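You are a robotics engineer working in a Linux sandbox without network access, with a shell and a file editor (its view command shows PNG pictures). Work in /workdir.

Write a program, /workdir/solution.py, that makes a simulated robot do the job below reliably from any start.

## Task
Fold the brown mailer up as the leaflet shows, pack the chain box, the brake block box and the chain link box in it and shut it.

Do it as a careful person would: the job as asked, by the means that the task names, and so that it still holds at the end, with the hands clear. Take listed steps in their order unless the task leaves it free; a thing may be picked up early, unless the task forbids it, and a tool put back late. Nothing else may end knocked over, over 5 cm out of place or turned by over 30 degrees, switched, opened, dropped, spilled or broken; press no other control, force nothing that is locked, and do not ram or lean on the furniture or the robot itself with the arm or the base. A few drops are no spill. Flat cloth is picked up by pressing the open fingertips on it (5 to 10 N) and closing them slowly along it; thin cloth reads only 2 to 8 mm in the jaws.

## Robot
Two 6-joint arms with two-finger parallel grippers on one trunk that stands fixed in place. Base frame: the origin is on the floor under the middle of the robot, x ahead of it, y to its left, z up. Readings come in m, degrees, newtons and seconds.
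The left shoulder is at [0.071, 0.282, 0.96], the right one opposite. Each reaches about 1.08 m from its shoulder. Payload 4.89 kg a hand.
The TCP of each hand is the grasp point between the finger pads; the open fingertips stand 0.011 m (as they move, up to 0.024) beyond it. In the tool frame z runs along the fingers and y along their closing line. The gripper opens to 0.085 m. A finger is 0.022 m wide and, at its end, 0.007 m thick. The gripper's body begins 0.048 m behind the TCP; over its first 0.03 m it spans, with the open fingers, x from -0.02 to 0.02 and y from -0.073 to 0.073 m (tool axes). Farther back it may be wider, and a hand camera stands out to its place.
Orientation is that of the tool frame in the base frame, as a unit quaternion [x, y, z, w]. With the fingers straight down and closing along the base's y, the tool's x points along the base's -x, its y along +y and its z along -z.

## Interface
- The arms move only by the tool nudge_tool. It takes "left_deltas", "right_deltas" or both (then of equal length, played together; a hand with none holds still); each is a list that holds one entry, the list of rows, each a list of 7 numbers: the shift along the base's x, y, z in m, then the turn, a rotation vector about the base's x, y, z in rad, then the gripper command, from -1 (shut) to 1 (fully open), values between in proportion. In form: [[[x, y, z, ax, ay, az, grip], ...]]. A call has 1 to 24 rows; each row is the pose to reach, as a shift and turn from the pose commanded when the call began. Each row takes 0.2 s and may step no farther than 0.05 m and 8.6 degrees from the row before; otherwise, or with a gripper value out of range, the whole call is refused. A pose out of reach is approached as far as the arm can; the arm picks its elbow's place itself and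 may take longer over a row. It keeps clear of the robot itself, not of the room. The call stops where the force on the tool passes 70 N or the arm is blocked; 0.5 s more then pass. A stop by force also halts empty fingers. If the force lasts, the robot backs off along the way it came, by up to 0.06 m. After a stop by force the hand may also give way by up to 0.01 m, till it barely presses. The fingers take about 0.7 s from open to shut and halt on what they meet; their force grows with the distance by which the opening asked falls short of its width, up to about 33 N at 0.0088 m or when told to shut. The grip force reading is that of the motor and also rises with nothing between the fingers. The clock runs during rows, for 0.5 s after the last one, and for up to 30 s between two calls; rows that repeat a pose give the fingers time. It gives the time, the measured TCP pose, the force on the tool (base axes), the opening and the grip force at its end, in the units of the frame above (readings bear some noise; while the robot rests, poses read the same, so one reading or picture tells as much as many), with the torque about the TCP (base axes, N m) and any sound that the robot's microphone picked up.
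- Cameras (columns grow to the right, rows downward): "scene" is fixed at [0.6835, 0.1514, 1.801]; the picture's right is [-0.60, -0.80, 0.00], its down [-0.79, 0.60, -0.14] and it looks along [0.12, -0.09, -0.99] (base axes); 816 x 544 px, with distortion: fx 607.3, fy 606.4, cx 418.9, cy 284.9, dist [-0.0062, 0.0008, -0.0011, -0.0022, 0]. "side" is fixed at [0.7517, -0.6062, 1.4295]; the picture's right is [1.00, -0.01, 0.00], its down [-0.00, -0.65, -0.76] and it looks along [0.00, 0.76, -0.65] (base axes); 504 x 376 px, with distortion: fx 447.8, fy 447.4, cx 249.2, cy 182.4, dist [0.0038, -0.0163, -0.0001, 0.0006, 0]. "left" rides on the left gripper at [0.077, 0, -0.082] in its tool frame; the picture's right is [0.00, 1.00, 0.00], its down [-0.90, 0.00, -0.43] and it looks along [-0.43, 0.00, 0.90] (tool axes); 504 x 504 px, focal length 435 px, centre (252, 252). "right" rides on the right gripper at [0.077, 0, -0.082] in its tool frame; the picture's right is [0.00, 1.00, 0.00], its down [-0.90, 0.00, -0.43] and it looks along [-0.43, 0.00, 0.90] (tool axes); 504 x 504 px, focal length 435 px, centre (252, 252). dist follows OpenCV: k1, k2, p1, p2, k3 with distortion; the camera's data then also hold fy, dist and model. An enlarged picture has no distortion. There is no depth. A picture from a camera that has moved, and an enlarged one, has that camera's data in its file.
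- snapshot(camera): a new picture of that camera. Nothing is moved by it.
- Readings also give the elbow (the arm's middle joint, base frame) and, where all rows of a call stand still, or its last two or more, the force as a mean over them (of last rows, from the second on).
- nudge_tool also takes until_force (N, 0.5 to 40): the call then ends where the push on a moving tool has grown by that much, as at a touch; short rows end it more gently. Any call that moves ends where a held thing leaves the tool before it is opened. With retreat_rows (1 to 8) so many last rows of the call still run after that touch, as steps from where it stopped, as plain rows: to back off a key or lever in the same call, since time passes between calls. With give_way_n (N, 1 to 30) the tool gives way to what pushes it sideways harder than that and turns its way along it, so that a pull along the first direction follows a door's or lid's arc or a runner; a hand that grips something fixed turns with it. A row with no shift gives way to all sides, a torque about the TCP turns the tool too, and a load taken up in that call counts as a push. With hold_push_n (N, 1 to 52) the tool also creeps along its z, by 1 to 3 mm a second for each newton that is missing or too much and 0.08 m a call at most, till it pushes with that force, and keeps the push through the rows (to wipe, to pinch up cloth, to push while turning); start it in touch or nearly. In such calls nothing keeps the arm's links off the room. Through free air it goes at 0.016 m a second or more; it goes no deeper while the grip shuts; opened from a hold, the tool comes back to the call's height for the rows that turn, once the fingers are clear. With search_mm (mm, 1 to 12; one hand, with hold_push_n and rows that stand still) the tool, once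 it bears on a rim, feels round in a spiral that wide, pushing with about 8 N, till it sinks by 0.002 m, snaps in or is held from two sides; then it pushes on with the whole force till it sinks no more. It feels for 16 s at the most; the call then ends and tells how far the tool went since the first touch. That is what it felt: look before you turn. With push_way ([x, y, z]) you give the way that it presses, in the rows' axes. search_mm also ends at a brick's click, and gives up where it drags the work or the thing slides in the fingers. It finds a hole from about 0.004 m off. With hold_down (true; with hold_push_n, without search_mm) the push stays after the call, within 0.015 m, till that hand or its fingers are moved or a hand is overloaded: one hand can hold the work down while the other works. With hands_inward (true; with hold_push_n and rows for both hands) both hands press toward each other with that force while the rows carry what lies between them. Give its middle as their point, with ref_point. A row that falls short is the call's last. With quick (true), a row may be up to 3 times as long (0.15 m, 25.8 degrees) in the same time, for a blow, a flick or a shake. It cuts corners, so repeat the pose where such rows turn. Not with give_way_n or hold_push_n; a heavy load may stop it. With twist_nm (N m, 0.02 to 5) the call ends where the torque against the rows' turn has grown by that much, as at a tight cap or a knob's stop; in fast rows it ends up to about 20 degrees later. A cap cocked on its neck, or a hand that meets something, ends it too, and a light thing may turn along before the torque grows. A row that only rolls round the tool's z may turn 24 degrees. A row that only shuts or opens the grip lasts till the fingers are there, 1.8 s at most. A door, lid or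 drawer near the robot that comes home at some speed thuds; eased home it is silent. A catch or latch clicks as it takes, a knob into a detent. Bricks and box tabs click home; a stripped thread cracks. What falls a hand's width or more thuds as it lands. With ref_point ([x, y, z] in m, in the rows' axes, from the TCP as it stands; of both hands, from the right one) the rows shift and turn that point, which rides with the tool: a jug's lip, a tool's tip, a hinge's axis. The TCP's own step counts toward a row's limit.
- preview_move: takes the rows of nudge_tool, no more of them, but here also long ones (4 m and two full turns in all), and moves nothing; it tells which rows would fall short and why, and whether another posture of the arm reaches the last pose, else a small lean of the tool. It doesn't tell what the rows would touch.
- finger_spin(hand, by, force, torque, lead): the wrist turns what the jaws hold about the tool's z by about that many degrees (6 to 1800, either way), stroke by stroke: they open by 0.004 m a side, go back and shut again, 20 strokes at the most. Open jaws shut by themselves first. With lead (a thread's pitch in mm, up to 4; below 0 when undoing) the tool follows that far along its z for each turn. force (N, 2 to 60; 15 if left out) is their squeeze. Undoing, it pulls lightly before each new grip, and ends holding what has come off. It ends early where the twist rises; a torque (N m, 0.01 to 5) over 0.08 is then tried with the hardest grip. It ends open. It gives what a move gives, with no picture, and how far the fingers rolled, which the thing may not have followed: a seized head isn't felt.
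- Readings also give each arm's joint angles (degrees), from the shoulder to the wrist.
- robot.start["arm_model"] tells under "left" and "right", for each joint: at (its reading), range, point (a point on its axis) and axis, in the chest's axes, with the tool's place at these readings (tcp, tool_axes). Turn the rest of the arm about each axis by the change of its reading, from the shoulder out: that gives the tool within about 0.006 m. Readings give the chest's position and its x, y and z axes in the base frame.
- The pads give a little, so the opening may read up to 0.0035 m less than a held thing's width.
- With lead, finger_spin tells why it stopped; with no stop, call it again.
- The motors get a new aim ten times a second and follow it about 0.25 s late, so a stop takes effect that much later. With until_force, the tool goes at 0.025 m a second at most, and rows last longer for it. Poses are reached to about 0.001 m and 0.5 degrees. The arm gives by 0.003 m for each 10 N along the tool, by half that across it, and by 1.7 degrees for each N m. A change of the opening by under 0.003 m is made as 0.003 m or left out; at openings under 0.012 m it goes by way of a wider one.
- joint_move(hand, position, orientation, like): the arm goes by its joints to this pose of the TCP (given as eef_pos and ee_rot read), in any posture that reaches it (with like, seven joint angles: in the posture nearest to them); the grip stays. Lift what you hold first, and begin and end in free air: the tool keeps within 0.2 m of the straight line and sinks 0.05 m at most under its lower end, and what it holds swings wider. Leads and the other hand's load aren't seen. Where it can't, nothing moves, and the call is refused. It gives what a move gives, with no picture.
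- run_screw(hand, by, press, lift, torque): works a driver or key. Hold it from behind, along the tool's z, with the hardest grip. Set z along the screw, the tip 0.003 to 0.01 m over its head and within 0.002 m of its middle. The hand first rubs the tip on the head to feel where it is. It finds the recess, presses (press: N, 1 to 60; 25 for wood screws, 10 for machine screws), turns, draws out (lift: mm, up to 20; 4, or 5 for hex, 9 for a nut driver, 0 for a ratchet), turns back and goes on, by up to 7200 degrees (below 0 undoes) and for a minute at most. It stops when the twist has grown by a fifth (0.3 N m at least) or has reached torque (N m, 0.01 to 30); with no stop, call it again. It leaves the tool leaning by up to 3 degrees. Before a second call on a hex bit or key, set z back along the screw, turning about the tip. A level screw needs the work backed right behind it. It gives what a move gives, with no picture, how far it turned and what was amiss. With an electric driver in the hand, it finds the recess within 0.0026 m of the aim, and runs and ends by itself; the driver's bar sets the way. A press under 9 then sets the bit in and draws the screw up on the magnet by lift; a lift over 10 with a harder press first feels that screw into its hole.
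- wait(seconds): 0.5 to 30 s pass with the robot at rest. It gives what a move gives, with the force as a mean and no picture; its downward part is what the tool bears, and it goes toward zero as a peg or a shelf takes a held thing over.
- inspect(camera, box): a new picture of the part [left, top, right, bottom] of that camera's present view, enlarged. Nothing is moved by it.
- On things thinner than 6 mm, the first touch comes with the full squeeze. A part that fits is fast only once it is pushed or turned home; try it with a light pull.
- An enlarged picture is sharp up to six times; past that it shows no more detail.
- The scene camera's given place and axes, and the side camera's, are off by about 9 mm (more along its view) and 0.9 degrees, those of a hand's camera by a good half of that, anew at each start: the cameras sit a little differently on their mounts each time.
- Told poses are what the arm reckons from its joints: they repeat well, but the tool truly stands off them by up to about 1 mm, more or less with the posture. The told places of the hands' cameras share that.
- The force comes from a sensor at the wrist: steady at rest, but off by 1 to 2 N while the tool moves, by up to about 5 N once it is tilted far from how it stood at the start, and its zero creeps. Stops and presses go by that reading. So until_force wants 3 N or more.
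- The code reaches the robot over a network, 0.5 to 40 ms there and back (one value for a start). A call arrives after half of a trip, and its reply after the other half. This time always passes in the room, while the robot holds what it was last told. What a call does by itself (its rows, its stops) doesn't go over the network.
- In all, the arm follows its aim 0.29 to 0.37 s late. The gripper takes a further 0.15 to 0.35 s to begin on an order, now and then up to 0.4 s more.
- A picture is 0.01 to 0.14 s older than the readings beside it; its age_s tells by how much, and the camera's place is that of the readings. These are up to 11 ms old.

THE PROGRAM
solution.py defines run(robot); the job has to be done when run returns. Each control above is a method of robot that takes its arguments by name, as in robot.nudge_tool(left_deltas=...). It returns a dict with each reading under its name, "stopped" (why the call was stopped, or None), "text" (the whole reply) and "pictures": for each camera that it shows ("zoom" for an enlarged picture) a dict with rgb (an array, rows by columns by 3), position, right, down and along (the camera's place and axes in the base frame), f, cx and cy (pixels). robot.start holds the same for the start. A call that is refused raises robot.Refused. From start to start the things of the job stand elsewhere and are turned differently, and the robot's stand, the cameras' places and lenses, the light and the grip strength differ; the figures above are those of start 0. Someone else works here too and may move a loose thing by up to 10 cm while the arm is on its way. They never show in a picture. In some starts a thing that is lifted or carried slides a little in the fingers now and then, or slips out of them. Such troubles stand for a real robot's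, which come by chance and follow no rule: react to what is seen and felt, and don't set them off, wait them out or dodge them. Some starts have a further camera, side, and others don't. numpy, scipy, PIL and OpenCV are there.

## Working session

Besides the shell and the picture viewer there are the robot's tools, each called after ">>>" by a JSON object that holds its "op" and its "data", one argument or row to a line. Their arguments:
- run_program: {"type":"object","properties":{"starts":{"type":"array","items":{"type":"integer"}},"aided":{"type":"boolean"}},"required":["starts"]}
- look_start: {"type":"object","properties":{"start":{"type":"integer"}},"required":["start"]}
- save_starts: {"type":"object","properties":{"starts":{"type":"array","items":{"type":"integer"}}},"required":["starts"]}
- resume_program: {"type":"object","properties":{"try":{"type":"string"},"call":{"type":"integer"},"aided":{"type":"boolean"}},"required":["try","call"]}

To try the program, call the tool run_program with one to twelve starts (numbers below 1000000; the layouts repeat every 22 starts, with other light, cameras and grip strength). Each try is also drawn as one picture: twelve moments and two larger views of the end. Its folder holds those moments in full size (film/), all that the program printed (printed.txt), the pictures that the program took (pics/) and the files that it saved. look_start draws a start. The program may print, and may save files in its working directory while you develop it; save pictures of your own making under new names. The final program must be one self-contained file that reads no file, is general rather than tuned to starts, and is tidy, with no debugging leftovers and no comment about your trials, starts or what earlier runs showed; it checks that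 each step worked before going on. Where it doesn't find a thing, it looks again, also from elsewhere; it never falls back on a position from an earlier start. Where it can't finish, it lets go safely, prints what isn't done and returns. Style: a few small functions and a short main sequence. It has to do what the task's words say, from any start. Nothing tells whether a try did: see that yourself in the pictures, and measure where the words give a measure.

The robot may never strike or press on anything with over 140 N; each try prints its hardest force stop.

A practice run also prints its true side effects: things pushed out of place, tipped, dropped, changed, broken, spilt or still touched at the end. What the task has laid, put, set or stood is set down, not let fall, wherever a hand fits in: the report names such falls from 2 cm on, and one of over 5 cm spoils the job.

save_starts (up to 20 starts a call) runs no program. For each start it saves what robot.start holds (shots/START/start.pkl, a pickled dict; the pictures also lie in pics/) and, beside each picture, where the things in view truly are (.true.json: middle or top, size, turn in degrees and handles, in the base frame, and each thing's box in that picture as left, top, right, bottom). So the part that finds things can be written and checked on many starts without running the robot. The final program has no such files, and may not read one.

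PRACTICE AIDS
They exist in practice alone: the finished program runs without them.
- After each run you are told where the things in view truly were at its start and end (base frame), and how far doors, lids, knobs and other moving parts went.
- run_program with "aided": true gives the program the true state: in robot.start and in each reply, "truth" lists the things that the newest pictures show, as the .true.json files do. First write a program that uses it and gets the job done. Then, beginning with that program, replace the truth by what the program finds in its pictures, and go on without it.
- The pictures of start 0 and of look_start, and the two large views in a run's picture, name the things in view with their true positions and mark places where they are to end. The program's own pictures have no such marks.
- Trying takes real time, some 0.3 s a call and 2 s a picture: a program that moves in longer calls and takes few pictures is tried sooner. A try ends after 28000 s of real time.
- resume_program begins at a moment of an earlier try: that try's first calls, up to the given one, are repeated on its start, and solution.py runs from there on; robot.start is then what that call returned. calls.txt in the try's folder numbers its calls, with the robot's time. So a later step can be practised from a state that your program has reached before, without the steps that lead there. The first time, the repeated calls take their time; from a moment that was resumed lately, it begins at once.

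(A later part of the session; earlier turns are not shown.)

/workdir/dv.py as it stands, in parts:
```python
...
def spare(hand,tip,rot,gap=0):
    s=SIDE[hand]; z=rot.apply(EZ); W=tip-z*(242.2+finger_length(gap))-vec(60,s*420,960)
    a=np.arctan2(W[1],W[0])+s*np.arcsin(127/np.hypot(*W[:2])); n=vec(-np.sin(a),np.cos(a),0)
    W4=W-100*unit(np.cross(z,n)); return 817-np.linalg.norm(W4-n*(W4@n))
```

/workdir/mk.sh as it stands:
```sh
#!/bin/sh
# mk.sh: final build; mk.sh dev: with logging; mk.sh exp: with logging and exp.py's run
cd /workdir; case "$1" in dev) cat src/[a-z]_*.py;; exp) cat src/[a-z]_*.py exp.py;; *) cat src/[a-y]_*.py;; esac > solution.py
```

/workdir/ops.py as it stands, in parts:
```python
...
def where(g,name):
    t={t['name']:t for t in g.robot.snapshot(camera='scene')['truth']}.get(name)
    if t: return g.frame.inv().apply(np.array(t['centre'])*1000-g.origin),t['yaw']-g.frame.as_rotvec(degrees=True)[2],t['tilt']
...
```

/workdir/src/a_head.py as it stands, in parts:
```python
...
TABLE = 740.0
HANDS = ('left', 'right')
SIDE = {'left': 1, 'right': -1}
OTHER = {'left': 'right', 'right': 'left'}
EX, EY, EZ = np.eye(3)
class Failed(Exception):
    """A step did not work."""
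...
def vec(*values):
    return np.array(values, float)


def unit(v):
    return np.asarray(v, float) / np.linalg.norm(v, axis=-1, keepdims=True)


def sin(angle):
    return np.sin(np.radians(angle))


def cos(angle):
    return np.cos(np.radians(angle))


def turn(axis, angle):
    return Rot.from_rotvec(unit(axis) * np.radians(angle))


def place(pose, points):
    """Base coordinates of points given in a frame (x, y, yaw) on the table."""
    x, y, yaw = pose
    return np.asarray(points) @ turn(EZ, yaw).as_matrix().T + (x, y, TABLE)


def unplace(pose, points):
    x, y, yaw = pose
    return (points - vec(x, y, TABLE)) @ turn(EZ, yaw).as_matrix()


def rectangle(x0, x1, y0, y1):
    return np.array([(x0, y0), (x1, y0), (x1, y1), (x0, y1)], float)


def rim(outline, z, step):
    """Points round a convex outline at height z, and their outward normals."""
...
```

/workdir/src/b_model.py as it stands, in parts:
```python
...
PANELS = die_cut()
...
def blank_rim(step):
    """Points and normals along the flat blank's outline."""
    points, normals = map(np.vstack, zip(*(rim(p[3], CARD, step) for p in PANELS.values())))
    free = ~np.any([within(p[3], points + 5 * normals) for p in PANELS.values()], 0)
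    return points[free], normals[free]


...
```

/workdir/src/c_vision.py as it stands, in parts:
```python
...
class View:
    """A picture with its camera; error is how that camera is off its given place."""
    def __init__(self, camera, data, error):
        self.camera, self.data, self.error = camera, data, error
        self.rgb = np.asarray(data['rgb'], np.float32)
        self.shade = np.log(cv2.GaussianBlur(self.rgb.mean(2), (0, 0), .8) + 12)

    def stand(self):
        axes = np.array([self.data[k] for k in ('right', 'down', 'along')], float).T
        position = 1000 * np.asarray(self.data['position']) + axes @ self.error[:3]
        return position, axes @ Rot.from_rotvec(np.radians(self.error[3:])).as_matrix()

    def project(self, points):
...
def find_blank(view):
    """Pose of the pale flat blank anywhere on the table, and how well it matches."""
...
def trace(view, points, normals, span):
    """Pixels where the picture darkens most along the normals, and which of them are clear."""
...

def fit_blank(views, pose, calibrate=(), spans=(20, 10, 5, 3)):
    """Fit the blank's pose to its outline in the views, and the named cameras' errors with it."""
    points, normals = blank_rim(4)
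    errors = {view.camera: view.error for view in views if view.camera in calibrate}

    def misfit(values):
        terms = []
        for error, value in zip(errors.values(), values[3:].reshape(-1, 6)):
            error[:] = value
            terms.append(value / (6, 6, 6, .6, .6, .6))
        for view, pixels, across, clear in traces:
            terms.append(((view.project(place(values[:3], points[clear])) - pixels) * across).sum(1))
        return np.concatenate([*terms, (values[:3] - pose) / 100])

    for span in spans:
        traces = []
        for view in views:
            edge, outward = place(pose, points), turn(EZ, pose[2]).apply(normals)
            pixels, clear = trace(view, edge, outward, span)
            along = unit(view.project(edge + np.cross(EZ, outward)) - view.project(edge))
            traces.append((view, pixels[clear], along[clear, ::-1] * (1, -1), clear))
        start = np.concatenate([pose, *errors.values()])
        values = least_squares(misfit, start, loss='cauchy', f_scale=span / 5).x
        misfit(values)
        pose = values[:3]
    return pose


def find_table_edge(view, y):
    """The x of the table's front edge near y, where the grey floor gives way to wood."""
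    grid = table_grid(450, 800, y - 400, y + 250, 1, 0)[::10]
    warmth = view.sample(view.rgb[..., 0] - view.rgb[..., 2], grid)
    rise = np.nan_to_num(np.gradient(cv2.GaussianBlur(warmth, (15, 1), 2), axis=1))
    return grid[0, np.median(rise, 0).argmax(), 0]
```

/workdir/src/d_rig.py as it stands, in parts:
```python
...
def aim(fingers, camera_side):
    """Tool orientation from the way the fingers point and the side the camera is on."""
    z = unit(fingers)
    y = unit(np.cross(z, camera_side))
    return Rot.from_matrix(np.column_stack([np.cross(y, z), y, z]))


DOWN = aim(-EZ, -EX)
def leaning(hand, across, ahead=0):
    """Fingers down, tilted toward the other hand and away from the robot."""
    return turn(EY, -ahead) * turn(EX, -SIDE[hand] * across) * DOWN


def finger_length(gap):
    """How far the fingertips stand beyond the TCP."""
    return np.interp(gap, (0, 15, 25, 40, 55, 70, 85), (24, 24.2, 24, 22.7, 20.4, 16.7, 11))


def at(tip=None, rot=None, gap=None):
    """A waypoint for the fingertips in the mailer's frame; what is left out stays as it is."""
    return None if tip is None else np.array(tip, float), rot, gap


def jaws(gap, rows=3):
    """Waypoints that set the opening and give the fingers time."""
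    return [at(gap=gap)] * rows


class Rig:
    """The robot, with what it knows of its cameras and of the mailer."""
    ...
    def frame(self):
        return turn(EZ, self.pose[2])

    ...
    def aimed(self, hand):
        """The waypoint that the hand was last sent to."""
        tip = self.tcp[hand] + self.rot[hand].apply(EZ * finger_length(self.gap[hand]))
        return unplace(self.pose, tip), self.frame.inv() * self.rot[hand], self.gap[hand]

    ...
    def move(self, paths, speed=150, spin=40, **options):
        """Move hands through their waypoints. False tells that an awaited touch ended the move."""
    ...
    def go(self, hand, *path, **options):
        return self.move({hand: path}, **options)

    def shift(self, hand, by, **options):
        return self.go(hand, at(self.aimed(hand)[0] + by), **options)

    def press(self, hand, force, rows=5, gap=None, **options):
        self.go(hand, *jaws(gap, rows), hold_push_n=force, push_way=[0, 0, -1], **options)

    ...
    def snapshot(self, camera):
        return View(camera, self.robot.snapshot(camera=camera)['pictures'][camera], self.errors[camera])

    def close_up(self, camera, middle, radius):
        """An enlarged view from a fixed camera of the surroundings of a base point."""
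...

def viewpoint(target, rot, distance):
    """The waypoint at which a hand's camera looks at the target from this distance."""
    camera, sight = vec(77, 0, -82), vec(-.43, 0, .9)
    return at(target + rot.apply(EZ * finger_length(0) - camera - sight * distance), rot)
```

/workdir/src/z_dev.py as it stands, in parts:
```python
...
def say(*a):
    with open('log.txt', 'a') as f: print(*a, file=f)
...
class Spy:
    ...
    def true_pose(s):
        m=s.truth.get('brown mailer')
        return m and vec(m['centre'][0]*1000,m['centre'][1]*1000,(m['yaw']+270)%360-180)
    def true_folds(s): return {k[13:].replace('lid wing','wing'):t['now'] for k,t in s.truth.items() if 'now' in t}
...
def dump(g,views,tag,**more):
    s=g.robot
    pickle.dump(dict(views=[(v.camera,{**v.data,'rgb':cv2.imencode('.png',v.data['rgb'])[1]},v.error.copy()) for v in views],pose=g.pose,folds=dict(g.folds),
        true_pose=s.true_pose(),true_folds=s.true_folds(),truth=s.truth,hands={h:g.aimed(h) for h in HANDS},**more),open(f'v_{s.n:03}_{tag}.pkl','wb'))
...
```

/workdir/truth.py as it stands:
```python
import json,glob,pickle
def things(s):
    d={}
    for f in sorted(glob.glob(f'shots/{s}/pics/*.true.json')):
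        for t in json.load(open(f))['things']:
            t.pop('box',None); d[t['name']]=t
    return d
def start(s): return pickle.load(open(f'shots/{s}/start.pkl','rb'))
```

View /workdir/tmp/m.jpg

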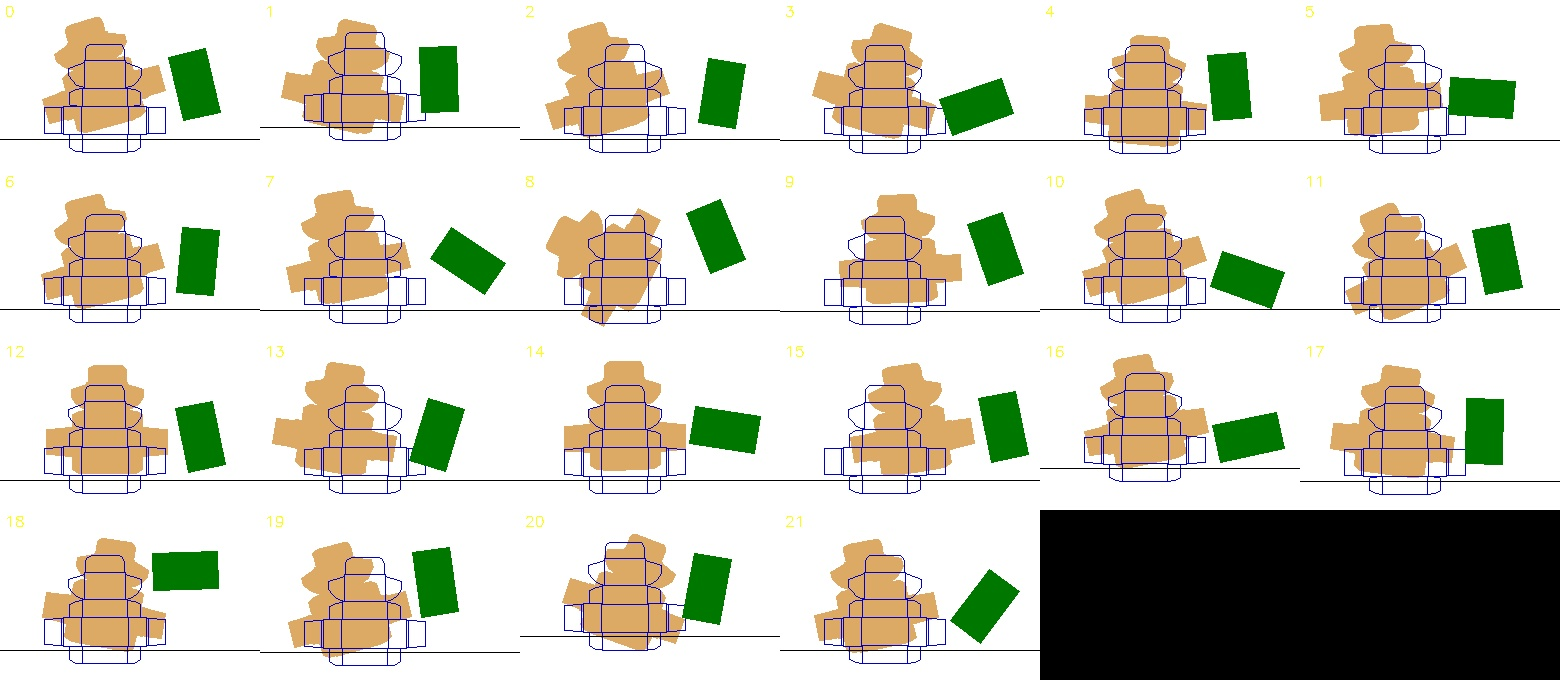

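```bash
cd /workdir && python3 - <<'E'
s=open('src/d_rig.py').read()
i=s.index('def viewpoint(')
s=s[:i]+'''def viewpoint(target, rot, distance):
    """The waypoint at which a hand's camera sees the target, above the shut fingers, from this far."""
    camera, sight = vec(77, 0, -82), vec(-.24, 0, .97)
    return at(target + rot.apply(EZ * finger_length(0) - camera - sight * distance), rot, 0)


def lookout(hand):
    """A hand's resting place in front of the mailer, from where its camera sees all of it."""
    s = SIDE[hand]
    return viewpoint(vec(10, s * 30, 40), turn(EZ, -s * 40) * leaning(hand, 0, 20), 430)


'''
open('src/d_rig.py','w').write(s)
s=open('src/c_vision.py').read()
s=s.replace('''        self.shade = np.log(cv2.GaussianBlur(self.rgb.mean(2), (0, 0), .8) + 12)
''','''        self.shade = np.log(cv2.GaussianBlur(self.rgb.mean(2), (0, 0), .8) + 12)

    def hide_fingers(self, gap):
        rows, columns = np.indices(self.shade.shape)
        aside = abs(abs(columns - self.data['cx']) - 1.8 * gap)
        self.shade[rows > np.where(aside < 75, 265, 355)] = np.nan
''')
i=s.index('def fit_blank('); j=s.index('def find_table_edge')
s=s[:i]+'''def calibrate(views):
    """Fit the cameras' errors and the flat blank's pose together to its outline; gives the pose."""
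    points, normals = blank_rim(4)
    found = [(view, *find_blank(view)) for view in views]
    pose = np.median([place for _, place, _ in found], 0)
    poses = {view: own for view, own, _ in found if (abs(own - pose) < (70, 70, 8)).all()}
    if {view.camera for view in poses} < {'scene', *HANDS} or len(poses) < len(views) - 2:
        raise Failed('the cameras do not agree on where the blank lies')
    errors = {view.camera: view.error for view in poses}

    def misfit(values):
        terms = []
        for (camera, error), value in zip(errors.items(), values[3:].reshape(-1, 6)):
            error[:] = value
            terms.append(value / (4, 4, 8, .4, .4, .4) * (2 if camera in HANDS else 1))
        for view, pixels, across, clear in traces:
            terms.append(((view.project(place(values[:3], points[clear])) - pixels) * across).sum(1))
        return np.concatenate(terms)

    for span, scale in ((9, 4), (5, 1), (3, .5)):
        traces = []
        for view, own in poses.items():
            edge, outward = place(own, points), turn(EZ, own[2]).apply(normals)
            pixels, clear = trace(view, edge, outward, span)
            along = unit(view.project(edge + np.cross(EZ, outward)) - view.project(edge))
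            traces.append((view, pixels[clear], along[clear, ::-1] * (1, -1), clear))
        values = np.concatenate([pose, *errors.values()])
        for loss in ('soft_l1', 'cauchy'):
            values = least_squares(misfit, values, loss=loss, f_scale=scale, x_scale='jac').x
        misfit(values)
        pose = values[:3]
        poses = dict.fromkeys(poses, pose)
    return pose


'''+s[j:]
open('src/c_vision.py','w').write(s)
s=open('src/d_rig.py').read()
s=s.replace('''        return View(camera, self.robot.snapshot(camera=camera)['pictures'][camera], self.errors[camera])
''','''        view = View(camera, self.robot.snapshot(camera=camera)['pictures'][camera], self.errors[camera])
        if camera in HANDS:
            view.hide_fingers(self.gap[camera])
        return view
''')
open('src/d_rig.py','w').write(s)
E
cat > src/e_steps.py <<'E'
# ------------------------------------------------------- looking and holding

def park(rig, hands):
    """Take the hands out of the overhead camera's view of the table."""
    rig.move({hand: [at(unplace(rig.pose, vec(450, 50 + SIDE[hand] * 480, TABLE + 300)), rig.frame.inv() * DOWN, 0)]
              for hand in hands}, speed=220)


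def survey(rig):
    """Find the blank, and calibrate the cameras on it."""
    park(rig, HANDS)
    pose, _ = find_blank(rig.snapshot('scene'))
    views = [rig.close_up(camera, place(pose, EX * 80), 300) for camera in rig.errors if camera not in HANDS]
    rig.pose = vec(*pose[:2], 0)
    for hand, stations in (('left', ((20, 130, 0, 0), (20, -130, 0, 0), (60, 0, 60, -14), (40, 0, -90, 5))),
                           ('right', ((40, 0, 70, 20), (20, -130, 0, 15)))):
        for x, y, yaw, ahead in stations:
            rig.go(hand, viewpoint(vec(x, y, 0), turn(EZ, yaw) * leaning(hand, 0, ahead), 380), at(), speed=220)
            views.append(rig.snapshot(hand))
        park(rig, [hand])
    rig.pose = calibrate(views)


def pin(rig, hand, x, y, rot, force=30):
    """Hold the floor down with the shut fingers."""
    rig.go(hand, at((x, y, 45), rot, 0), at((x, y, 13)))
    rig.press(hand, force, 7, hold_down=True)
    eased = rig.aimed(hand)[0] + rig.force(hand) * (.3, .3, 0)
    rig.go(hand, *[at(eased)] * 3, hold_push_n=force, push_way=[0, 0, -1], hold_down=True)


def clamp(rig, hand):
    """Hold the box by the finished side wall on this hand's side."""
    s = SIDE[hand]
    rig.go(hand, at((-70, s * 130, 120), leaning(hand, 0, 35), 30), at((-60, s * 90, 100)), at((-25, s * 90, 50)))
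    rig.go(hand, *jaws(0))
    rig.press(hand, 12, hold_down=True)


def unclamp(rig, hand):
    tip = rig.tip(hand)
    rig.go(hand, at(tip), *jaws(24, 2), at(tip + (-35, 0, 55)), at(tip + (-45, SIDE[hand] * 50, 75)))


def slide_blank(rig, goal):
    """Drag the blank to the goal under the open fingertips."""
    rig.go('left', at((0, 0, 60), DOWN, 85), at((0, 0, 8)))
    rig.press('left', 12, 4)
    height = TABLE + rig.aimed('left')[0][2]
    x, y, yaw = rig.pose
    aside = max(y, goal[1])
    stations = ((x, aside, yaw), (goal[0], aside, goal[2]), goal)
    rig.go('left', *[at(unplace(rig.pose, vec(*to[:2], height)), turn(EZ, to[2] - yaw) * DOWN) for to in stations],
           hold_push_n=12, speed=80, spin=25)
    rig.shift('left', EZ * 30)
    rig.pose = vec(*goal)


# ------------------------------------------------------------------ folding

def raise_back_wall(rig, hand):
    """Tip the blank over the table's edge, get a finger under the lid and swing it over."""
    def under_lid(angle):
        slip = np.interp(angle, (0, 90, 130), (25, 25, 0))
        return at((56.5 + 198 * cos(angle) + 12.5 * sin(min(angle, 90)), 60, max(12, 1.5 + 198 * sin(angle) - slip)))

    rig.move({'left': [at((100, 150, 120), DOWN, 0), at((255, 150, 50), leaning('left', 56)), at((255, 115, 12))],
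              'right': [at((-112, -60, 120), leaning('right', 25, 10), 0), at((-112, -30, 60)), at((-112, -30, 12))]})
    rig.go('right', at((-111, -30, -10)), speed=20)
    rig.go('left', at((255, 60, 12)))
    rig.go('right', at((-112, -30, 15)), speed=30)
    slanted = aim((1, .35, -1.1), -EX)
    rig.go('right', at((-60, -10, 60), slanted))
    pin(rig, 'right', -31, 0, slanted)
    rig.go('left', *map(under_lid, (*range(10, 131, 10), 134)))
    rig.go('left', *map(under_lid, range(130, 45, -10)))
    rig.shift('left', EY * 160)
    rig.go('left', at((0, 230, 200)))


def raise_front_wall(rig, hand):
    def outside(angle, radius=55):
        rot = leaning(hand, 0, np.interp(angle, (40, 100), (35, 0)))
        face = vec(-56.5, 45, 1.5) + turn(EY, angle).apply((-radius, 0, -1.5))
        return at(face + rot.apply(EX * 11), rot, 0)

    rig.go(hand, at((-160, 45, 60)), outside(10, 82), outside(-9, 82), outside(-10, 70))
    rig.go(hand, *[outside(angle, np.interp(angle, (0, 40), (64, 55))) for angle in range(1, 142, 10)])
    rig.wait(10)
    rig.go(hand, *map(outside, (120, 100, 80, 65)), outside(60, 95))


def fold_ear(rig, hand, end):
    """Sweep an ear in past square; end is -1 for the front one and 1 for the back one."""
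    s = SIDE[hand]

    def sweep(x, y, swivel=0, z=18):
        return at((end * x, s * y, z), turn(EZ, s * end * swivel) * leaning(hand, 56), 0)

    rig.go(hand, sweep(40, 200, 0, 130), sweep(95, 185, 0, 40), sweep(95, 126))
    rig.go(hand, sweep(62, 126), sweep(42, 120), sweep(28, 106, 10), sweep(22, 88, 15), sweep(22, 70, 18),
           sweep(28, 55, 18), sweep(38, 46, 18), speed=80)
    rig.wait(1.5)
    rig.go(hand, sweep(28, 55, 18), sweep(22, 70, 18), sweep(24, 120, 10), sweep(30, 185, 0, 40), sweep(0, 200, 0, 130))


def crease_inner_wall(rig, hand):
    """Lift the inner wall by friction on its edge, and push it over so that it stays upright."""
    s = SIDE[hand]
    inward = -s * EY
    rig.go(hand, at((0, s * 258, 60), aim(-EZ, inward), 0), at((0, s * 258, 5)))
    rig.go(hand, at((0, s * 258, -4)), until_force=3, speed=10)
    rig.go(hand, at((0, s * 256, rig.tip(hand)[2] + .4)))
    rig.go(hand, *[at()] * 6, hold_push_n=5, push_way=rig.frame.apply(inward).tolist())
    start = rig.aimed(hand)[0]
    flap = vec(0, s * 71, -1.5)

    def on_edge(angle):
        return at(start - flap + turn(s * EX, angle).apply(flap + inward * 2.5 * min(1, angle / 6)))

    def on_face(angle, radius=52):
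        return at(start + (0, -s * 69, 2.5) + turn(s * EX, angle).apply((0, s * radius, -1.5)))

    rig.go(hand, *map(on_edge, (1.5, 3, 5, 8, 12, 16, 20, 25, 30, 36, 42, 48, 54, 60, 68, 76)))
    rig.go(hand, on_face(86, 62), on_face(95, 54), *map(on_face, np.linspace(105, 160, 6)), speed=60)
    rig.wait(8)
    rig.go(hand, on_face(130), on_face(100), on_face(70, 55), on_face(60, 100), on_face(70, 140))


def hold_back_wall(rig):
    """Pull the back wall upright by its left ear, and hold the box down by that ear."""
    def on_ear(angle, back=0, gap=0):
        tilt, rot = turn(EY, 90 - angle), leaning('left', 0, 16)
        return at(vec(56.5, 0, 1.5) + tilt.apply(vec(-24, 90, 9) - rot.apply(EZ * back)), tilt * rot, gap)

    angle = rig.folds['back wall']
    rig.go('left', at((20, 200, 130), DOWN), on_ear(angle, 85, 30), on_ear(angle, 30, 30), *jaws(12, 2), on_ear(angle, 0, 12))
    rig.go('left', *jaws(0))
    rig.go('left', *[on_ear(a, -1) for a in np.linspace(angle, 92, 5)])
    rig.press('left', 25, 7, hold_down=True)
    rig.folds['back wall'] = 90


def right_front_wall(rig):
    """Push the front wall upright."""
    rig.go('right', at((-110, -120, 110), leaning('right', 20), 0), at((-110, -65, 55)), at((-70, -65, 55)))
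    rig.go('right', at((-110, -65, 55)))


def raise_outer_wall(rig, hand):
    """Pinch the upright inner wall and lift the outer wall by it."""
    s = SIDE[hand]

    def pinch(angle, gap=0, back=0):
        across = 10 - .6 * angle
        crease = vec(-15, s * (93.3 + 80 * cos(angle)), 1.5 + 80 * sin(angle))
        return at(crease + turn(EX, -s * across).apply(EZ * (45 + back)), leaning(hand, across, 8), gap)

    rig.go(hand, pinch(0, 40, 60), pinch(0, 40))
    rig.go(hand, *jaws(0))
    rig.go(hand, *map(pinch, (5, 10, 20, 30, 40, 50)), speed=40)
    rig.wait(3)
    rig.go(hand, pinch(40), pinch(30))
    rig.go(hand, *jaws(30, 2), pinch(30, 30, 50))


def roll_side(rig, hand):
    """Push the outer wall upright with one finger, then squeeze the inner wall down over the ears."""
    s = SIDE[hand]

    def outer_finger(y, z, across, gap):
        rot = leaning(hand, across, 10)
        return at(vec(-8, s * y, z) - rot.apply(EY * s * gap / 2), rot, gap)

    rig.go(hand, outer_finger(240, 120, 20, 58), outer_finger(225, 35, 55, 70), outer_finger(160, 28, 55, 70))
    rig.go(hand, outer_finger(140, 45, 55, 70), outer_finger(118, 57, 52, 66), outer_finger(96, 58, 45, 58), speed=100)
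    rig.go(hand, outer_finger(96, 56, 30, 58), outer_finger(96, 53, 15, 56), outer_finger(96, 50, 0, 50))
    for gap in (35, 22, 14, 10, 6):
        rig.go(hand, outer_finger(min(95.5, 90 + gap / 2), 46, 0, gap), at(), speed=40)
    rot = leaning(hand, 0, 15)
    rig.go(hand, *jaws(15, 2), at((-5, s * 89, 46), rot), at((0, s * 88.5, 14)), speed=60)
    rig.go(hand, at((0, s * 90, 13), rot, 0), *jaws(0))


def prop_front_wall(rig):
    """Let the ear go and keep the front wall upright, so that its ear is out of the wall top's way."""
    tip = rig.tip('left')
    rig.go('left', at(tip + EZ * 2), *jaws(14, 2), at(tip + (-20, 0, 82)), at((-90, 60, 90)),
           *[at((x, 60, 55)) for x in (-88, -78, -72, -68, -65)], speed=240)


def lock_side(rig, hand):
    """Press the wall's top down with the palm till its tabs click into the floor's slots."""
    for force in (30, 40, 50):
        rig.press(hand, force)
    rig.press(hand, 45, 8, gap=20)
    rig.go(hand, at((0, SIDE[hand] * 90, 46)))
    rig.folds.update({name: 90 for name in PANELS if 'wall' in name and OTHER[hand] not in name})
    rig.folds.update({f'{hand} {end} ear': 90 for end in ('front', 'back')})


# ------------------------------------------------------------------ the lid

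LID_CREASE = vec(57.5, 0, 74.6)
LID = 108.4


def upward(angle):
    """The direction that is tilted from straight up toward the front by this angle."""
    return vec(-sin(angle), 0, cos(angle))


def crease_tuck_flap(rig, hand):
    s = SIDE[hand]

    def pinch(lid, flap, depth=32, gap=0):
        along = upward(lid + flap)
        return at(LID_CREASE + LID * upward(lid) + depth * along + EY * s * 30, aim(-along, s * EY), gap)

    rig.go(hand, at((-30, s * 110, 260)), pinch(0, 0, 100, 60), pinch(0, 0, gap=60))
    rig.go(hand, *jaws(0, 4))
    rig.go(hand, *[pinch(-38 * t, 108 * t) for t in np.linspace(.1, 1, 10)])
    rig.wait(6)
    rig.go(hand, pinch(-30, 85), pinch(-22, 65))
    rig.go(hand, *jaws(40, 2), pinch(-22, 65, 100, 40))


def crease_wing(rig, hand):
    s, tilt = SIDE[hand], turn(EY, 20)

    def sweep(out, y, swivel=0, up=40):
        return at(LID_CREASE + tilt.apply((-out, s * y, up)), tilt * turn(EZ, s * swivel) * leaning(hand, 62), 0)

    rig.go(hand, sweep(40, 200, 0, 70), sweep(-35, 185), sweep(-35, 129))
    rig.go(hand, sweep(-10, 129), sweep(5, 126), sweep(19, 118), sweep(31, 103, 10), sweep(35, 82, 15),
           sweep(35, 63, 18), sweep(28, 48, 18), sweep(16, 39, 18), speed=80)
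    rig.wait(1.5)
    rig.go(hand, sweep(28, 48, 18), sweep(35, 63, 18), sweep(33, 114, 10), sweep(40, 200, 0, 70))


def shut_lid(rig, hand):
    """Straddle the fold between lid and tuck flap, steer the flap in and press the lid home."""
    s = SIDE[hand]
    crease = LID_CREASE + EY * s * 15

    def straddle(lid, flap, slack=0, above=0):
        ahead = np.clip(lid + flap - 146, 0, 25)
        across, off_lid = upward(ahead - 90), upward(lid - 90)
        front = (LID * upward(lid) + 43 * upward(lid + flap)
                 + upward(lid + flap - 90) * (1.5 + above + 7 * max(0, cos(lid + flap))))
        gap = min(85, (1.5 - front @ off_lid) / (across @ off_lid) + slack)
        return at(crease + front + across * gap / 2, aim(-upward(ahead), s * EY), gap)

    def on_lid(lid, ahead):
        rear = 66 * upward(lid) + 1.5 * upward(lid - 90)
        return at(crease + rear - upward(ahead - 90) * 42.5, aim(-upward(ahead), s * EY), 85)

    rig.go(hand, at((20, s * 150, 270)), straddle(-17, 63, 50, 35), straddle(-17, 63, 50, 4))
    rig.go(hand, straddle(-18, 72, 50), straddle(-16, 85, 50), straddle(-8, 100, 40), straddle(5, 112, 25),
           straddle(8, 112), speed=25)
    rig.go(hand, *[straddle(lid, 113) for lid in (20, 30, 40, 50, 57)], straddle(64, 110), speed=25)
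    rig.go(hand, on_lid(64, 25), on_lid(72, 18), on_lid(80, 10), on_lid(86, 4), on_lid(92, 0), speed=15)
    rig.wait(3)
    rig.shift(hand, EZ * 60)


# ------------------------------------------------------------------ packing

PAN_AXIS = vec(60, -420)


def grasp(rig, name, pose):
    """Waypoints over and round a carton; at the end of the arm's reach the hand leans outward."""
    outward = vec(*pose[:2] - PAN_AXIS, 0)
    lean = max(0, np.linalg.norm(outward) - 900) / 5
    rot = rig.frame.inv() * turn(np.cross(outward, EZ), lean) * turn(EZ, (pose[2] + 70) % 180 - 70) * DOWN
    tip, gap = unplace(rig.pose, place(pose, EZ * (BOARD + 9))), CARTONS[name][0][1] + 22
    return at(tip - rot.apply(EZ * 75), rot, gap), at(tip, rot, gap)


def pack(rig, name, level, yaw):
    width = CARTONS[name][0][1]
    park(rig, ['right'])
    pose = find_carton(rig, rig.snapshot('scene'), name)
    over, around = grasp(rig, name, pose)
    rig.go('right', over, at())
    pose = find_carton(rig, rig.snapshot('right'), name)
    over, around = grasp(rig, name, pose)
    rig.go('right', over, around, speed=60)
    rig.go('right', *jaws(width - 4))
    rig.go('right', at(over[0]))
    rot = turn(EZ, yaw) * DOWN
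    rig.go('right', at((-12, -170, 115), rot), at((-8, 0, 115)), at((0, 0, level + 45)))
    rig.go('right', at((0, 0, level + 5)), until_force=3, speed=15)
    rig.go('right', at(rig.tip('right'), gap=width + 8), at(), at())
    rig.go('right', at((-8, 0, 110)), at())
    find_carton(rig, rig.snapshot('right'), name)
    rig.go('right', at((-30, -120, 130)))


E
cat >> src/b_model.py <<'E'
BOARD = 9.0
CARTONS = {'chain box': ((115, 52, 18), 'blue'),
           'brake block box': ((85, 48, 18), 'red'),
           'chain link box': ((66, 42, 17), 'green')}


E
cat > exp.py <<'E'
def look(rig,hand,tag=''):
    rig.go(hand,lookout(hand),at())
    views=[rig.snapshot(hand)]+[rig.close_up(c,place(rig.pose,(20,0,40)),230) for c in rig.errors if c not in HANDS]
    dump(rig,views,tag); rig.pose=rig.robot.true_pose(); rig.folds=rig.robot.true_folds()
def find_carton(rig,view,name):
    dump(rig,[view],'carton',name=name); t=rig.robot.truth[name]; return vec(t['centre'][0]*1000,t['centre'][1]*1000,t['yaw'])
_cal=calibrate
def calibrate(views):
    dump(RIG,views,'cal'); return _cal(views)
def main(rig):
    survey(rig); say(rig.pose,rig.robot.true_pose(),rig.errors)
    v=rig.snapshot('scene'); x=find_table_edge(v,rig.pose[1])+76
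    board=np.vstack([place(find_carton(rig,v,n),rim(rectangle(-85,85,-50,50),0,10)[0]) for n in CARTONS])
    y=max(215,*(board[:,1]+np.interp(board[:,0]-x,(80,160),(270,175)))); goal=vec(x,y,0); say('goal',goal)
    for i in range(3):
        if (abs(rig.pose-goal)<(6,10,3)).all(): break
        way=goal-rig.pose; slide_blank(rig,goal+vec(*unit(way[:2])*8,0)); look(rig,'left','flat')
    raise_back_wall(rig,'left'); look(rig,'left','back')
    rig.shift('right',EZ*30); R=leaning('right',35,5); rig.go('right',at((-20,-10,50)),at((20,-20,50),R)); pin(rig,'right',25,-20,R); look(rig,'left','pin')
    raise_front_wall(rig,'left'); look(rig,'left','front')
    for h in HANDS:
        if h=='right':
            rig.shift('right',EZ*80); rig.move({'left':[at((-30,150,130),leaning('left',20),0)],'right':[at((0,-190,120))]}); rig.go('left',at((0,10,110))); pin(rig,'left',0,8,leaning('left',20)); look(rig,h,'pin')
        for e in (-1,1): fold_ear(rig,h,e); look(rig,h,'ear')
        crease_inner_wall(rig,h); look(rig,h,'inner')
    rig.shift('left',EZ*110); look(rig,'right','free'); hold_back_wall(rig); look(rig,'right','earheld'); right_front_wall(rig)
    raise_outer_wall(rig,'right'); look(rig,'right','outer'); roll_side(rig,'right'); prop_front_wall(rig); lock_side(rig,'right')
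    rig.go('right',*jaws(0)); rig.press('right',15,hold_down=True); rig.go('left',at((-95,60,55))); look(rig,'left','locked')
    raise_outer_wall(rig,'left'); look(rig,'left','outer'); roll_side(rig,'left'); lock_side(rig,'left'); unclamp(rig,'left'); look(rig,'left','locked')
    y=PAN_AXIS[1]+np.sqrt(880**2-(rig.pose[0]-PAN_AXIS[0])**2)
    rig.go('right',at(rig.tip('right'))); by=vec(0,min(0,y-rig.pose[1]),0); rig.shift('right',rig.frame.inv().apply(by),speed=60); rig.pose+=by; rig.press('right',15,hold_down=True); look(rig,'left','moved')
    crease_tuck_flap(rig,'left'); look(rig,'left','tuck'); clamp(rig,'left'); unclamp(rig,'right'); look(rig,'right','clamp')
    for n,l,a in zip(CARTONS,(3,21,39),(90,0,0)): pack(rig,n,l,a)
    look(rig,'right','packed'); crease_wing(rig,'right'); look(rig,'right','wing'); clamp(rig,'right'); unclamp(rig,'left'); look(rig,'left','clamp')
    crease_wing(rig,'left'); look(rig,'left','wing'); unclamp(rig,'right'); look(rig,'right','free'); shut_lid(rig,'left'); look(rig,'left','shut')
def run(robot):
    global RIG
    RIG=rig=Rig(robot)
    try: main(rig)
    except (Failed,robot.Refused) as e: say('FAILED',e)
E
cat > dry.py <<'E'
"dry run of the steps with a perfect fake robot: least reach to spare per step"
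from dv import *
class Fake:
    Refused=KeyError
    def __init__(s):
        s.st={'pictures':{},'text':'','stopped':None}; s.worst={}
        for h in HANDS: s.st.update({h+'_eef_pos':vec(.55,.3+SIDE[h]*.25,1),h+'_ee_rot':[0,1,0,0],h+'_opening':0,h+'_ft_force':np.zeros(3)})
        s.start=s.st
    def wait(s,**k): return s.st
    def nudge_tool(s,**k):
        f=sys._getframe(1)
        while 'self' in f.f_locals: f=f.f_back
        for h in HANDS:
            if h+'_deltas' not in k: continue
            p,R=s.st[h+'_eef_pos'],Rot.from_quat(s.st[h+'_ee_rot']); last=np.zeros(3)
            for r in np.array(k[h+'_deltas'][0]):
                P,Q=p+r[:3],Rot.from_rotvec(r[3:6])*R; key=(f.f_code.co_name,h)
                if np.linalg.norm(r[:3]-last)>.05: print('LONG',key,np.linalg.norm(r[:3]-last))
                last=r[:3]; s.worst[key]=min(s.worst.get(key,999),spare(h,P*1000+Q.apply(EZ*24),Q))
            s.st.update({h+'_eef_pos':P,h+'_ee_rot':Q.as_quat(),h+'_opening':(r[6]+1)*.0425})
        return s.st
for pose in ((726,280,0),(676,325,0),(676,215,0)):
    F=Fake(); rig=Rig(F); rig.pose=vec(*pose); rig.folds={'back wall':60,'lid':0}
    def t(f,*a):
        try: f(rig,*a)
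        except Failed as e: pass
    t(raise_back_wall,'left'); t(pin,'right',25,-20,leaning('right',35,5)); t(raise_front_wall,'left')
    for h in HANDS: rig.go(h,lookout(h)); t(fold_ear,h,-1); t(fold_ear,h,1); t(crease_inner_wall,h)
    t(hold_back_wall); t(right_front_wall)
    for h in HANDS: t(raise_outer_wall,h); t(roll_side,h); t(crease_wing,h); t(clamp,h)
    t(prop_front_wall); t(crease_tuck_flap,'left'); t(shut_lid,'left')
    print(pose,{k:round(v) for k,v in F.worst.items() if v<60})
from truth import *
w=[]
for s in range(22):
    for n in CARTONS:
        t=things(s)[n]; p=vec(t['centre'][0]*1000,t['centre'][1]*1000,t['yaw'])
        w.append(([round(spare('right',place(rig.pose,a),r,g)) for a,r,g in grasp(rig,n,p)],s,n))
print(sorted(w)[:6])
for p in ((771,308),(760,342),(792,215)):
    print([round(spare('right',*(lambda a:(place((*p,0),a[0]),a[1]))(viewpoint(vec(x,y,0),turn(EZ,yaw)*leaning('right',0,ah),380)))) for x,y,yaw,ah in ((40, 0, 70, 20), (20, -130, 0, 15))])
print(spare('right',vec(60+880,-420,855),DOWN,50))
E
python3 dry.py
```

```text
(726, 280, 0) {('raise_back_wall', 'left'): -37, ('crease_inner_wall', 'right'): 53, ('crease_wing', 'left'): 26, ('raise_outer_wall', 'right'): 8, ('roll_side', 'right'): 44, ('crease_wing', 'right'): 46}
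(676, 325, 0) {('raise_back_wall', 'left'): -4, ('crease_inner_wall', 'right'): 59, ('crease_wing', 'left'): 53, ('raise_outer_wall', 'right'): 6, ('roll_side', 'right'): 44}
(676, 215, 0) {('raise_back_wall', 'left'): 29}
[([18, 27], 4, 'chain box'), ([19, 22], 18, 'brake block box'), ([19, 28], 0, 'chain link box'), ([19, 28], 9, 'chain box'), ([20, 22], 20, 'chain box'), ([22, 20], 1, 'chain box')]
[9, 44]
[-4, 27]
[45, 90]
30.11151603290068
```

```bash
cd /workdir && sed -i "s/at((255, 150, 50), leaning('left', 56))/at((255, 135, 50), turn(EZ, 16) * leaning('left', 56))/; s/leaning(hand, across, 8), gap/leaning(hand, across, 13), gap/; s/(40, 0, 70, 20)/(40, 0, 70, 28)/" src/e_steps.py dry.py && python3 dry.py && sh mk.sh exp
```

```text
(726, 280, 0) {('raise_back_wall', 'left'): 40, ('crease_inner_wall', 'right'): 53, ('crease_wing', 'left'): 26, ('raise_outer_wall', 'right'): 25, ('roll_side', 'right'): 44, ('crease_wing', 'right'): 46}
(676, 325, 0) {('crease_inner_wall', 'right'): 59, ('crease_wing', 'left'): 53, ('raise_outer_wall', 'right'): 21, ('roll_side', 'right'): 44}
(676, 215, 0) {}
[([18, 27], 4, 'chain box'), ([19, 22], 18, 'brake block box'), ([19, 28], 0, 'chain link box'), ([19, 28], 9, 'chain box'), ([20, 22], 20, 'chain box'), ([22, 20], 1, 'chain box')]
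[72, 44]
[61, 27]
[105, 90]
30.11151603290068
```

>>> {"op": "run_program", "data": {
  "starts": [1,5],
  "aided": true
}}

```text
start 1: the program ran to its end; ended at 272 s after 142 calls; force stops 0; side effects: none; picture: runs/061_start1/film.png
truly, at the start (base frame, m): brown mailer middle [0.771, 0.308, 0.741], turned -102.0 degrees; chain box middle [0.929, -0.073, 0.758], turned -86.0 degrees; brown mailer inside top [0.775, 0.307, 0.743], turned -102.0 degrees; brake block box middle [0.841, -0.081, 0.758], turned -91.0 degrees; chain link box middle [0.756, -0.076, 0.757], turned -84.0 degrees; brown mailer front wall middle [0.68, 0.327, 0.741], turned to -0.0 degrees (shut 90.0, open 0.0); brown mailer right front ear middle [0.658, 0.214, 0.741], turned to -0.0 degrees (shut 90.0, open 0.0); brown mailer left front ear middle [0.705, 0.44, 0.741], turned to -0.0 degrees (shut 90.0, open 0.0); brown mailer right outer wall middle [0.744, 0.181, 0.741], turned to -0.0 degrees (shut 90.0, open 0.0); order board middle [0.841, -0.076, 0.744], turned -88.0 degrees; brown mailer left outer wall middle [0.798, 0.435, 0.741], turned to -0.0 degrees (shut 90.0, open 0.0); brown mailer right inner wall middle [0.728, 0.103, 0.741], turned to 0.0 degrees (shut 90.0, open 0.0); brown mailer right wall top middle [0.736, 0.142, 0.741], turned to 0.0 degrees (shut 90.0, open 0.0)
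truly, at the end (base frame, m): brown mailer middle [0.72, 0.271, 0.742], turned -96.0 degrees; chain box middle [0.929, -0.073, 0.758], turned -86.0 degrees; brown mailer inside top [0.723, 0.27, 0.743], turned -96.0 degrees; brake block box middle [0.841, -0.081, 0.758], turned -91.0 degrees; chain link box middle [0.756, -0.076, 0.757], turned -84.0 degrees; brown mailer left back ear middle [0.823, 0.376, 0.742], turned to 0.0 degrees (shut 90.0, open 0.0); brown mailer left inner wall middle [0.738, 0.443, 0.778], turned to 89.0 degrees (shut 90.0, open 0.0); brown mailer left wall top middle [0.737, 0.44, 0.742], turned to 1.4 degrees (shut 90.0, open 0.0); brown mailer left outer wall middle [0.733, 0.4, 0.742], turned to 0.0 degrees (shut 90.0, open 0.0); brown mailer left lid wing middle [0.914, 0.36, 0.742], turned to 0.4 degrees (shut 90.0, open 0.0); brown mailer left front ear middle [0.687, 0.364, 0.782], turned to 90.4 degrees (shut 90.0, open 0.0); brown mailer back wall middle [0.812, 0.261, 0.742], turned to -0.0 degrees (shut 90.0, open 0.0); brown mailer lid middle [0.903, 0.251, 0.741], turned to -0.0 degrees (shut 90.0, open 0.0); brown mailer front wall middle [0.653, 0.278, 0.776], turned to 74.1 degrees (shut 90.0, open 0.0); brown mailer tuck flap middle [0.99, 0.242, 0.742], turned to 0.3 degrees (shut 90.0, open 0.0); brown mailer right front ear middle [0.669, 0.186, 0.782], turned to 90.6 degrees (shut 90.0, open 0.0)
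truly, parts that move: brown mailer front wall turns from 90 (shut) to 0 (open) degrees: -0 at the start, -4.3 to 139.5 on the way, 74.1 at the end; brown mailer right front ear turns from 90 (shut) to 0 (open) degrees: -0 at the start, -9 to 164 on the way, 90.6 at the end; brown mailer left front ear turns from 90 (shut) to 0 (open) degrees: -0 at the start, -9 to 163.7 on the way, 90.4 at the end; brown mailer right outer wall turns from 90 (shut) to 0 (open) degrees: -0 at the start, -0.1 to 0.1 on the way, 0 at the end; brown mailer left outer wall turns from 90 (shut) to 0 (open) degrees: -0 at the start, -0.2 to -0 on the way, 0 at the end; brown mailer right inner wall turns from 90 (shut) to 0 (open) degrees: 0 at the start, 0 to 150.1 on the way, 89 at the end; brown mailer right wall top turns from 90 (shut) to 0 (open) degrees: 0 at the start, 0 to 9.4 on the way, 8.7 at the end; brown mailer left wall top turns from 90 (shut) to 0 (open) degrees: 0 at the start, -0.1 to 9.3 on the way, 1.4 at the end

start 5: the program ran to its end; ended at 289 s after 151 calls; force stops 0; side effects: none; picture: runs/061_start5/film.png
truly, at the start (base frame, m): brown mailer middle [0.755, 0.317, 0.741], turned -84.0 degrees; chain box middle [0.774, 0.001, 0.758], turned -2.0 degrees; brown mailer inside top [0.758, 0.318, 0.743], turned -84.0 degrees; brake block box middle [0.773, -0.088, 0.758], turned -7.0 degrees; chain link box middle [0.758, -0.172, 0.757], turned 0.0 degrees; order board middle [0.768, -0.087, 0.744], turned -4.0 degrees; brown mailer front wall middle [0.662, 0.307, 0.741], turned to 0.0 degrees (shut 90.0, open 0.0); brown mailer left front ear middle [0.651, 0.422, 0.741], turned to -0.0 degrees (shut 90.0, open 0.0);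 brown mailer right front ear middle [0.676, 0.193, 0.741], turned to -0.0 degrees (shut 90.0, open 0.0); brown mailer left outer wall middle [0.741, 0.446, 0.741], turned to -0.0 degrees (shut 90.0, open 0.0); brown mailer left wall top middle [0.737, 0.486, 0.741], turned to 0.0 degrees (shut 90.0, open 0.0); brown mailer right outer wall middle [0.768, 0.188, 0.741], turned to -0.0 degrees (shut 90.0, open 0.0); brown mailer left inner wall middle [0.732, 0.525, 0.741], turned to 0.0 degrees (shut 90.0, open 0.0); brown mailer right inner wall middle [0.777, 0.109, 0.741], turned to 0.0 degrees (shut 90.0, open 0.0); brown mailer back wall middle [0.847, 0.327, 0.741], turned to -0.0 degrees (shut 90.0, open 0.0); brown mailer right wall top middle [0.772, 0.148, 0.741], turned to 0.0 degrees (shut 90.0, open 0.0)
truly, at the end (base frame, m): brown mailer middle [0.681, 0.314, 0.742], turned -93.0 degrees; chain box middle [0.774, 0.001, 0.758], turned -2.0 degrees; brown mailer inside top [0.685, 0.314, 0.743], turned -93.0 degrees; brake block box middle [0.773, -0.088, 0.758], turned -7.0 degrees; chain link box middle [0.758, -0.172, 0.757], turned 0.0 degrees; brown mailer left back ear middle [0.779, 0.424, 0.742], turned to 0.0 degrees (shut 90.0, open 0.0); brown mailer left inner wall middle [0.691, 0.487, 0.778], turned to 89.1 degrees (shut 90.0, open 0.0); brown mailer left lid wing middle [0.871, 0.412, 0.742], turned to 0.7 degrees (shut 90.0, open 0.0); brown mailer left outer wall middle [0.689, 0.444, 0.742], turned to 0.0 degrees (shut 90.0, open 0.0); brown mailer left wall top middle [0.691, 0.484, 0.742], turned to 1.4 degrees (shut 90.0, open 0.0); brown mailer left front ear middle [0.644, 0.405, 0.782], turned to 92.3 degrees (shut 90.0,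 open 0.0); brown mailer back wall middle [0.774, 0.309, 0.742], turned to -0.0 degrees (shut 90.0, open 0.0); brown mailer lid middle [0.865, 0.303, 0.742], turned to 0.1 degrees (shut 90.0, open 0.0); brown mailer front wall middle [0.614, 0.318, 0.776], turned to 72.9 degrees (shut 90.0, open 0.0); brown mailer tuck flap middle [0.953, 0.298, 0.742], turned to -0.3 degrees (shut 90.0, open 0.0); brown mailer right back ear middle [0.766, 0.194, 0.742], turned to 0.0 degrees (shut 90.0, open 0.0)
truly, parts that move: brown mailer front wall turns from 90 (shut) to 0 (open) degrees: 0 at the start, -4.2 to 137.7 on the way, 72.9 at the end; brown mailer left front ear turns from 90 (shut) to 0 (open) degrees: -0 at the start, -5.5 to 166.8 on the way, 92.3 at the end; brown mailer right front ear turns from 90 (shut) to 0 (open) degrees: -0 at the start, -5.5 to 163.9 on the way, 90.6 at the end; brown mailer left outer wall turns from 90 (shut) to 0 (open) degrees: -0 at the start, -0.1 to 0.1 on the way, 0 at the end; brown mailer left wall top turns from 90 (shut) to 0 (open) degrees: 0 at the start, 0 to 9.2 on the way, 1.4 at the end; brown mailer right outer wall turns from 90 (shut) to 0 (open) degrees: -0 at the start, -0 to -0 on the way, 0 at the end; brown mailer left inner wall turns from 90 (shut) to 0 (open) degrees: 0 at the start, 0 to 150.4 on the way, 89.1 at the end; brown mailer right inner wall turns from 90 (shut) to 0 (open) degrees: 0 at the start, 0 to 149.8 on the way, 88.7 at the end
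```

```bash
cd /workdir && sed -n 19,52p runs/061_start1/log.txt | grep -v ' insp\| snap'; sed -n 19,60p runs/061_start5/log.txt | grep -v ' insp\| snap'; tail -qn2 runs/061*/log.txt
```

```text
[769.8 308.2 -12. ] [771. 308. -12.] {'scene': array([ 5.6, 12.6, -0.9,  1.2,  0.2,  0. ]), 'right': array([ 0.4, -1.1,  9.9, -0.4,  0.2, -0.4]), 'left': array([-0.5, -4.9, 13.2, -0.8,  0.4,  0.4]), 'side': array([ 0.6,  9.3, 15.9,  0. ,  0.1, -0.2])}
goal [727.  283.2   0. ]
20 slide_blank:2 L(0,0,8) o85.3
21 slide_blank:3 L(0,-1,2) F(-4,0,14) o85.5
22 slide_blank:8 L(-43,-36,1) F(-2,6,13) o86.7 M=-36,-26,9
23 slide_blank:10 L(-44,-38,25) o85.3 M=-36,-27,9
24 look:1 L(-93,114,324) M=9,10,-3
28 slide_blank:2 L(1,0,8) o84.8 M=0,0,0
29 slide_blank:3 L(1,0,2) F(-4,0,14) o85.5
30 slide_blank:8 L(-5,-11,2) F(0,4,8) o86.5 M=-5,-8,1
31 slide_blank:10 L(-5,-13,26) o84.8 M=-5,-9,1
32 look:1 L(-91,113,323) M=0,4,-2
36 raise_back_wall:6 L(100,149,119) R(-112,-59,120) M=0,0,0
37 raise_back_wall:6 L(254,114,11) R(-112,-29,11)
38 raise_back_wall:8 R(-111,-30,-9) F(-1,-1,4) M=-5,0,0t19 fw=-4
39 raise_back_wall:9 L(254,60,12) F(-3,0,0) M=-4,-5,-2t19 bw=-1
40 raise_back_wall:10 R(-112,-30,15) M=0,-5,-3t5 bw=0 fw=-1
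41 raise_back_wall:12 R(-60,-10,60) M=-1,-7,-4t3
42 pin:2 R(-31,0,13) M=-1,-7,-4
43 pin:3 R(-31,0,9) F(-3,-7,30) fw=0
44 pin:5 R(-31,0,9) F(0,-1,31)
45 raise_back_wall:14 L(-45,59,159)
46 raise_back_wall:14 L(-69,59,143)
47 raise_back_wall:15 L(193,59,127) F(-3,-1,1)
48 raise_back_wall:16 L(193,219,128)
49 raise_back_wall:17 L(-1,229,199)
50 look:1 L(-91,113,322)
[754.5 316.9   6.4] [755. 317.   6.] {'scene': array([ 7.1,  5.9, 23.4, -0.2, -0.7, -0.1]), 'right': array([ 0.6,  1.2, -2.8, -0.7,  0.8,  0.2]), 'left': array([10.2, -0.5,  5.6, -0.4, -0.7,  0.1]), 'side': array([-1.4, -2.9,  8.8,  0.2,  0.1, -0.3])}
goal [679.  323.8   0. ]
20 slide_blank:2 L(0,1,8) o85.1
21 slide_blank:3 L(0,1,3) F(-4,0,14) o85.6
22 slide_blank:8 L(-81,16,2) F(4,-1,9) o87.6 M=-68,13,-5
23 slide_blank:10 L(-83,17,26) o85.1 M=-69,13,-5 >> stopped in row 1 (left hand): the held thing left the tool; the commanded pose is now the measured one
24 slide_blank:10 L(-83,16,27) o85.1
25 look:1 L(-90,114,324) M=14,-2,1
29 slide_blank:2 L(0,0,7) o84.7 M=0,0,0
30 slide_blank:3 L(0,0,3) F(-6,-1,16) o85.6
31 slide_blank:8 L(-13,4,3) F(3,-1,11) o86.0 M=-12,3,-1
32 slide_blank:10 L(-15,4,27) o84.7 M=-13,3,-1
33 look:1 L(-92,114,323) M=1,-1,0
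37 slide_blank:2 L(-1,0,8) o84.7 M=0,0,0
38 slide_blank:3 L(-1,0,3) F(-1,-1,14) o85.6
39 slide_blank:8 L(14,-2,3) F(-5,0,11) o86.5 M=15,-1,1
40 slide_blank:10 L(14,-3,28) o84.7
41 look:1 L(-92,114,325) M=0,2,1
45 raise_back_wall:6 L(91,148,129) R(-118,-87,127) M=0,0,0
46 raise_back_wall:6 L(254,115,13) R(-112,-30,12)
47 raise_back_wall:8 R(-111,-30,-6) F(-1,-2,6) M=-12,0,0t27 fw=-4
48 raise_back_wall:9 L(254,60,13) bw=-1
49 raise_back_wall:10 R(-112,-30,15) M=-3,-7,-4 bw=0 fw=-1 lfe=1 lw=1 rfe=1
50 raise_back_wall:12 R(-60,-10,61)
51 pin:2 R(-31,1,14)
52 pin:3 R(-31,1,9) F(-5,-8,30) fw=0
53 pin:5 R(-31,1,9) F(2,0,29)
54 raise_back_wall:14 L(-46,59,161)
55 raise_back_wall:14 L(-70,60,145)
56 raise_back_wall:15 L(192,59,129)
57 raise_back_wall:16 L(192,219,129)
58 raise_back_wall:17 L(-2,230,201)
142 hold_back_wall:7 L(77,151,93) o14.7 M=0,0,0 >> left hand out of reach, approached as far as the arm can: row 12 (row 12: joint 3 at its end (1 is at the shoulder); short by 0.011 m and 4.0 degrees)
FAILED the arm was stopped (out of reach)
151 hold_back_wall:7 L(90,139,85) o18.0 M=0,0,0 >> left hand out of reach, approached as far as the arm can: row 13 (row 13: joint 3 at its end (1 is at the shoulder); short by 0.01 m and 3.0 degrees)
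FAILED the arm was stopped (out of reach)
```

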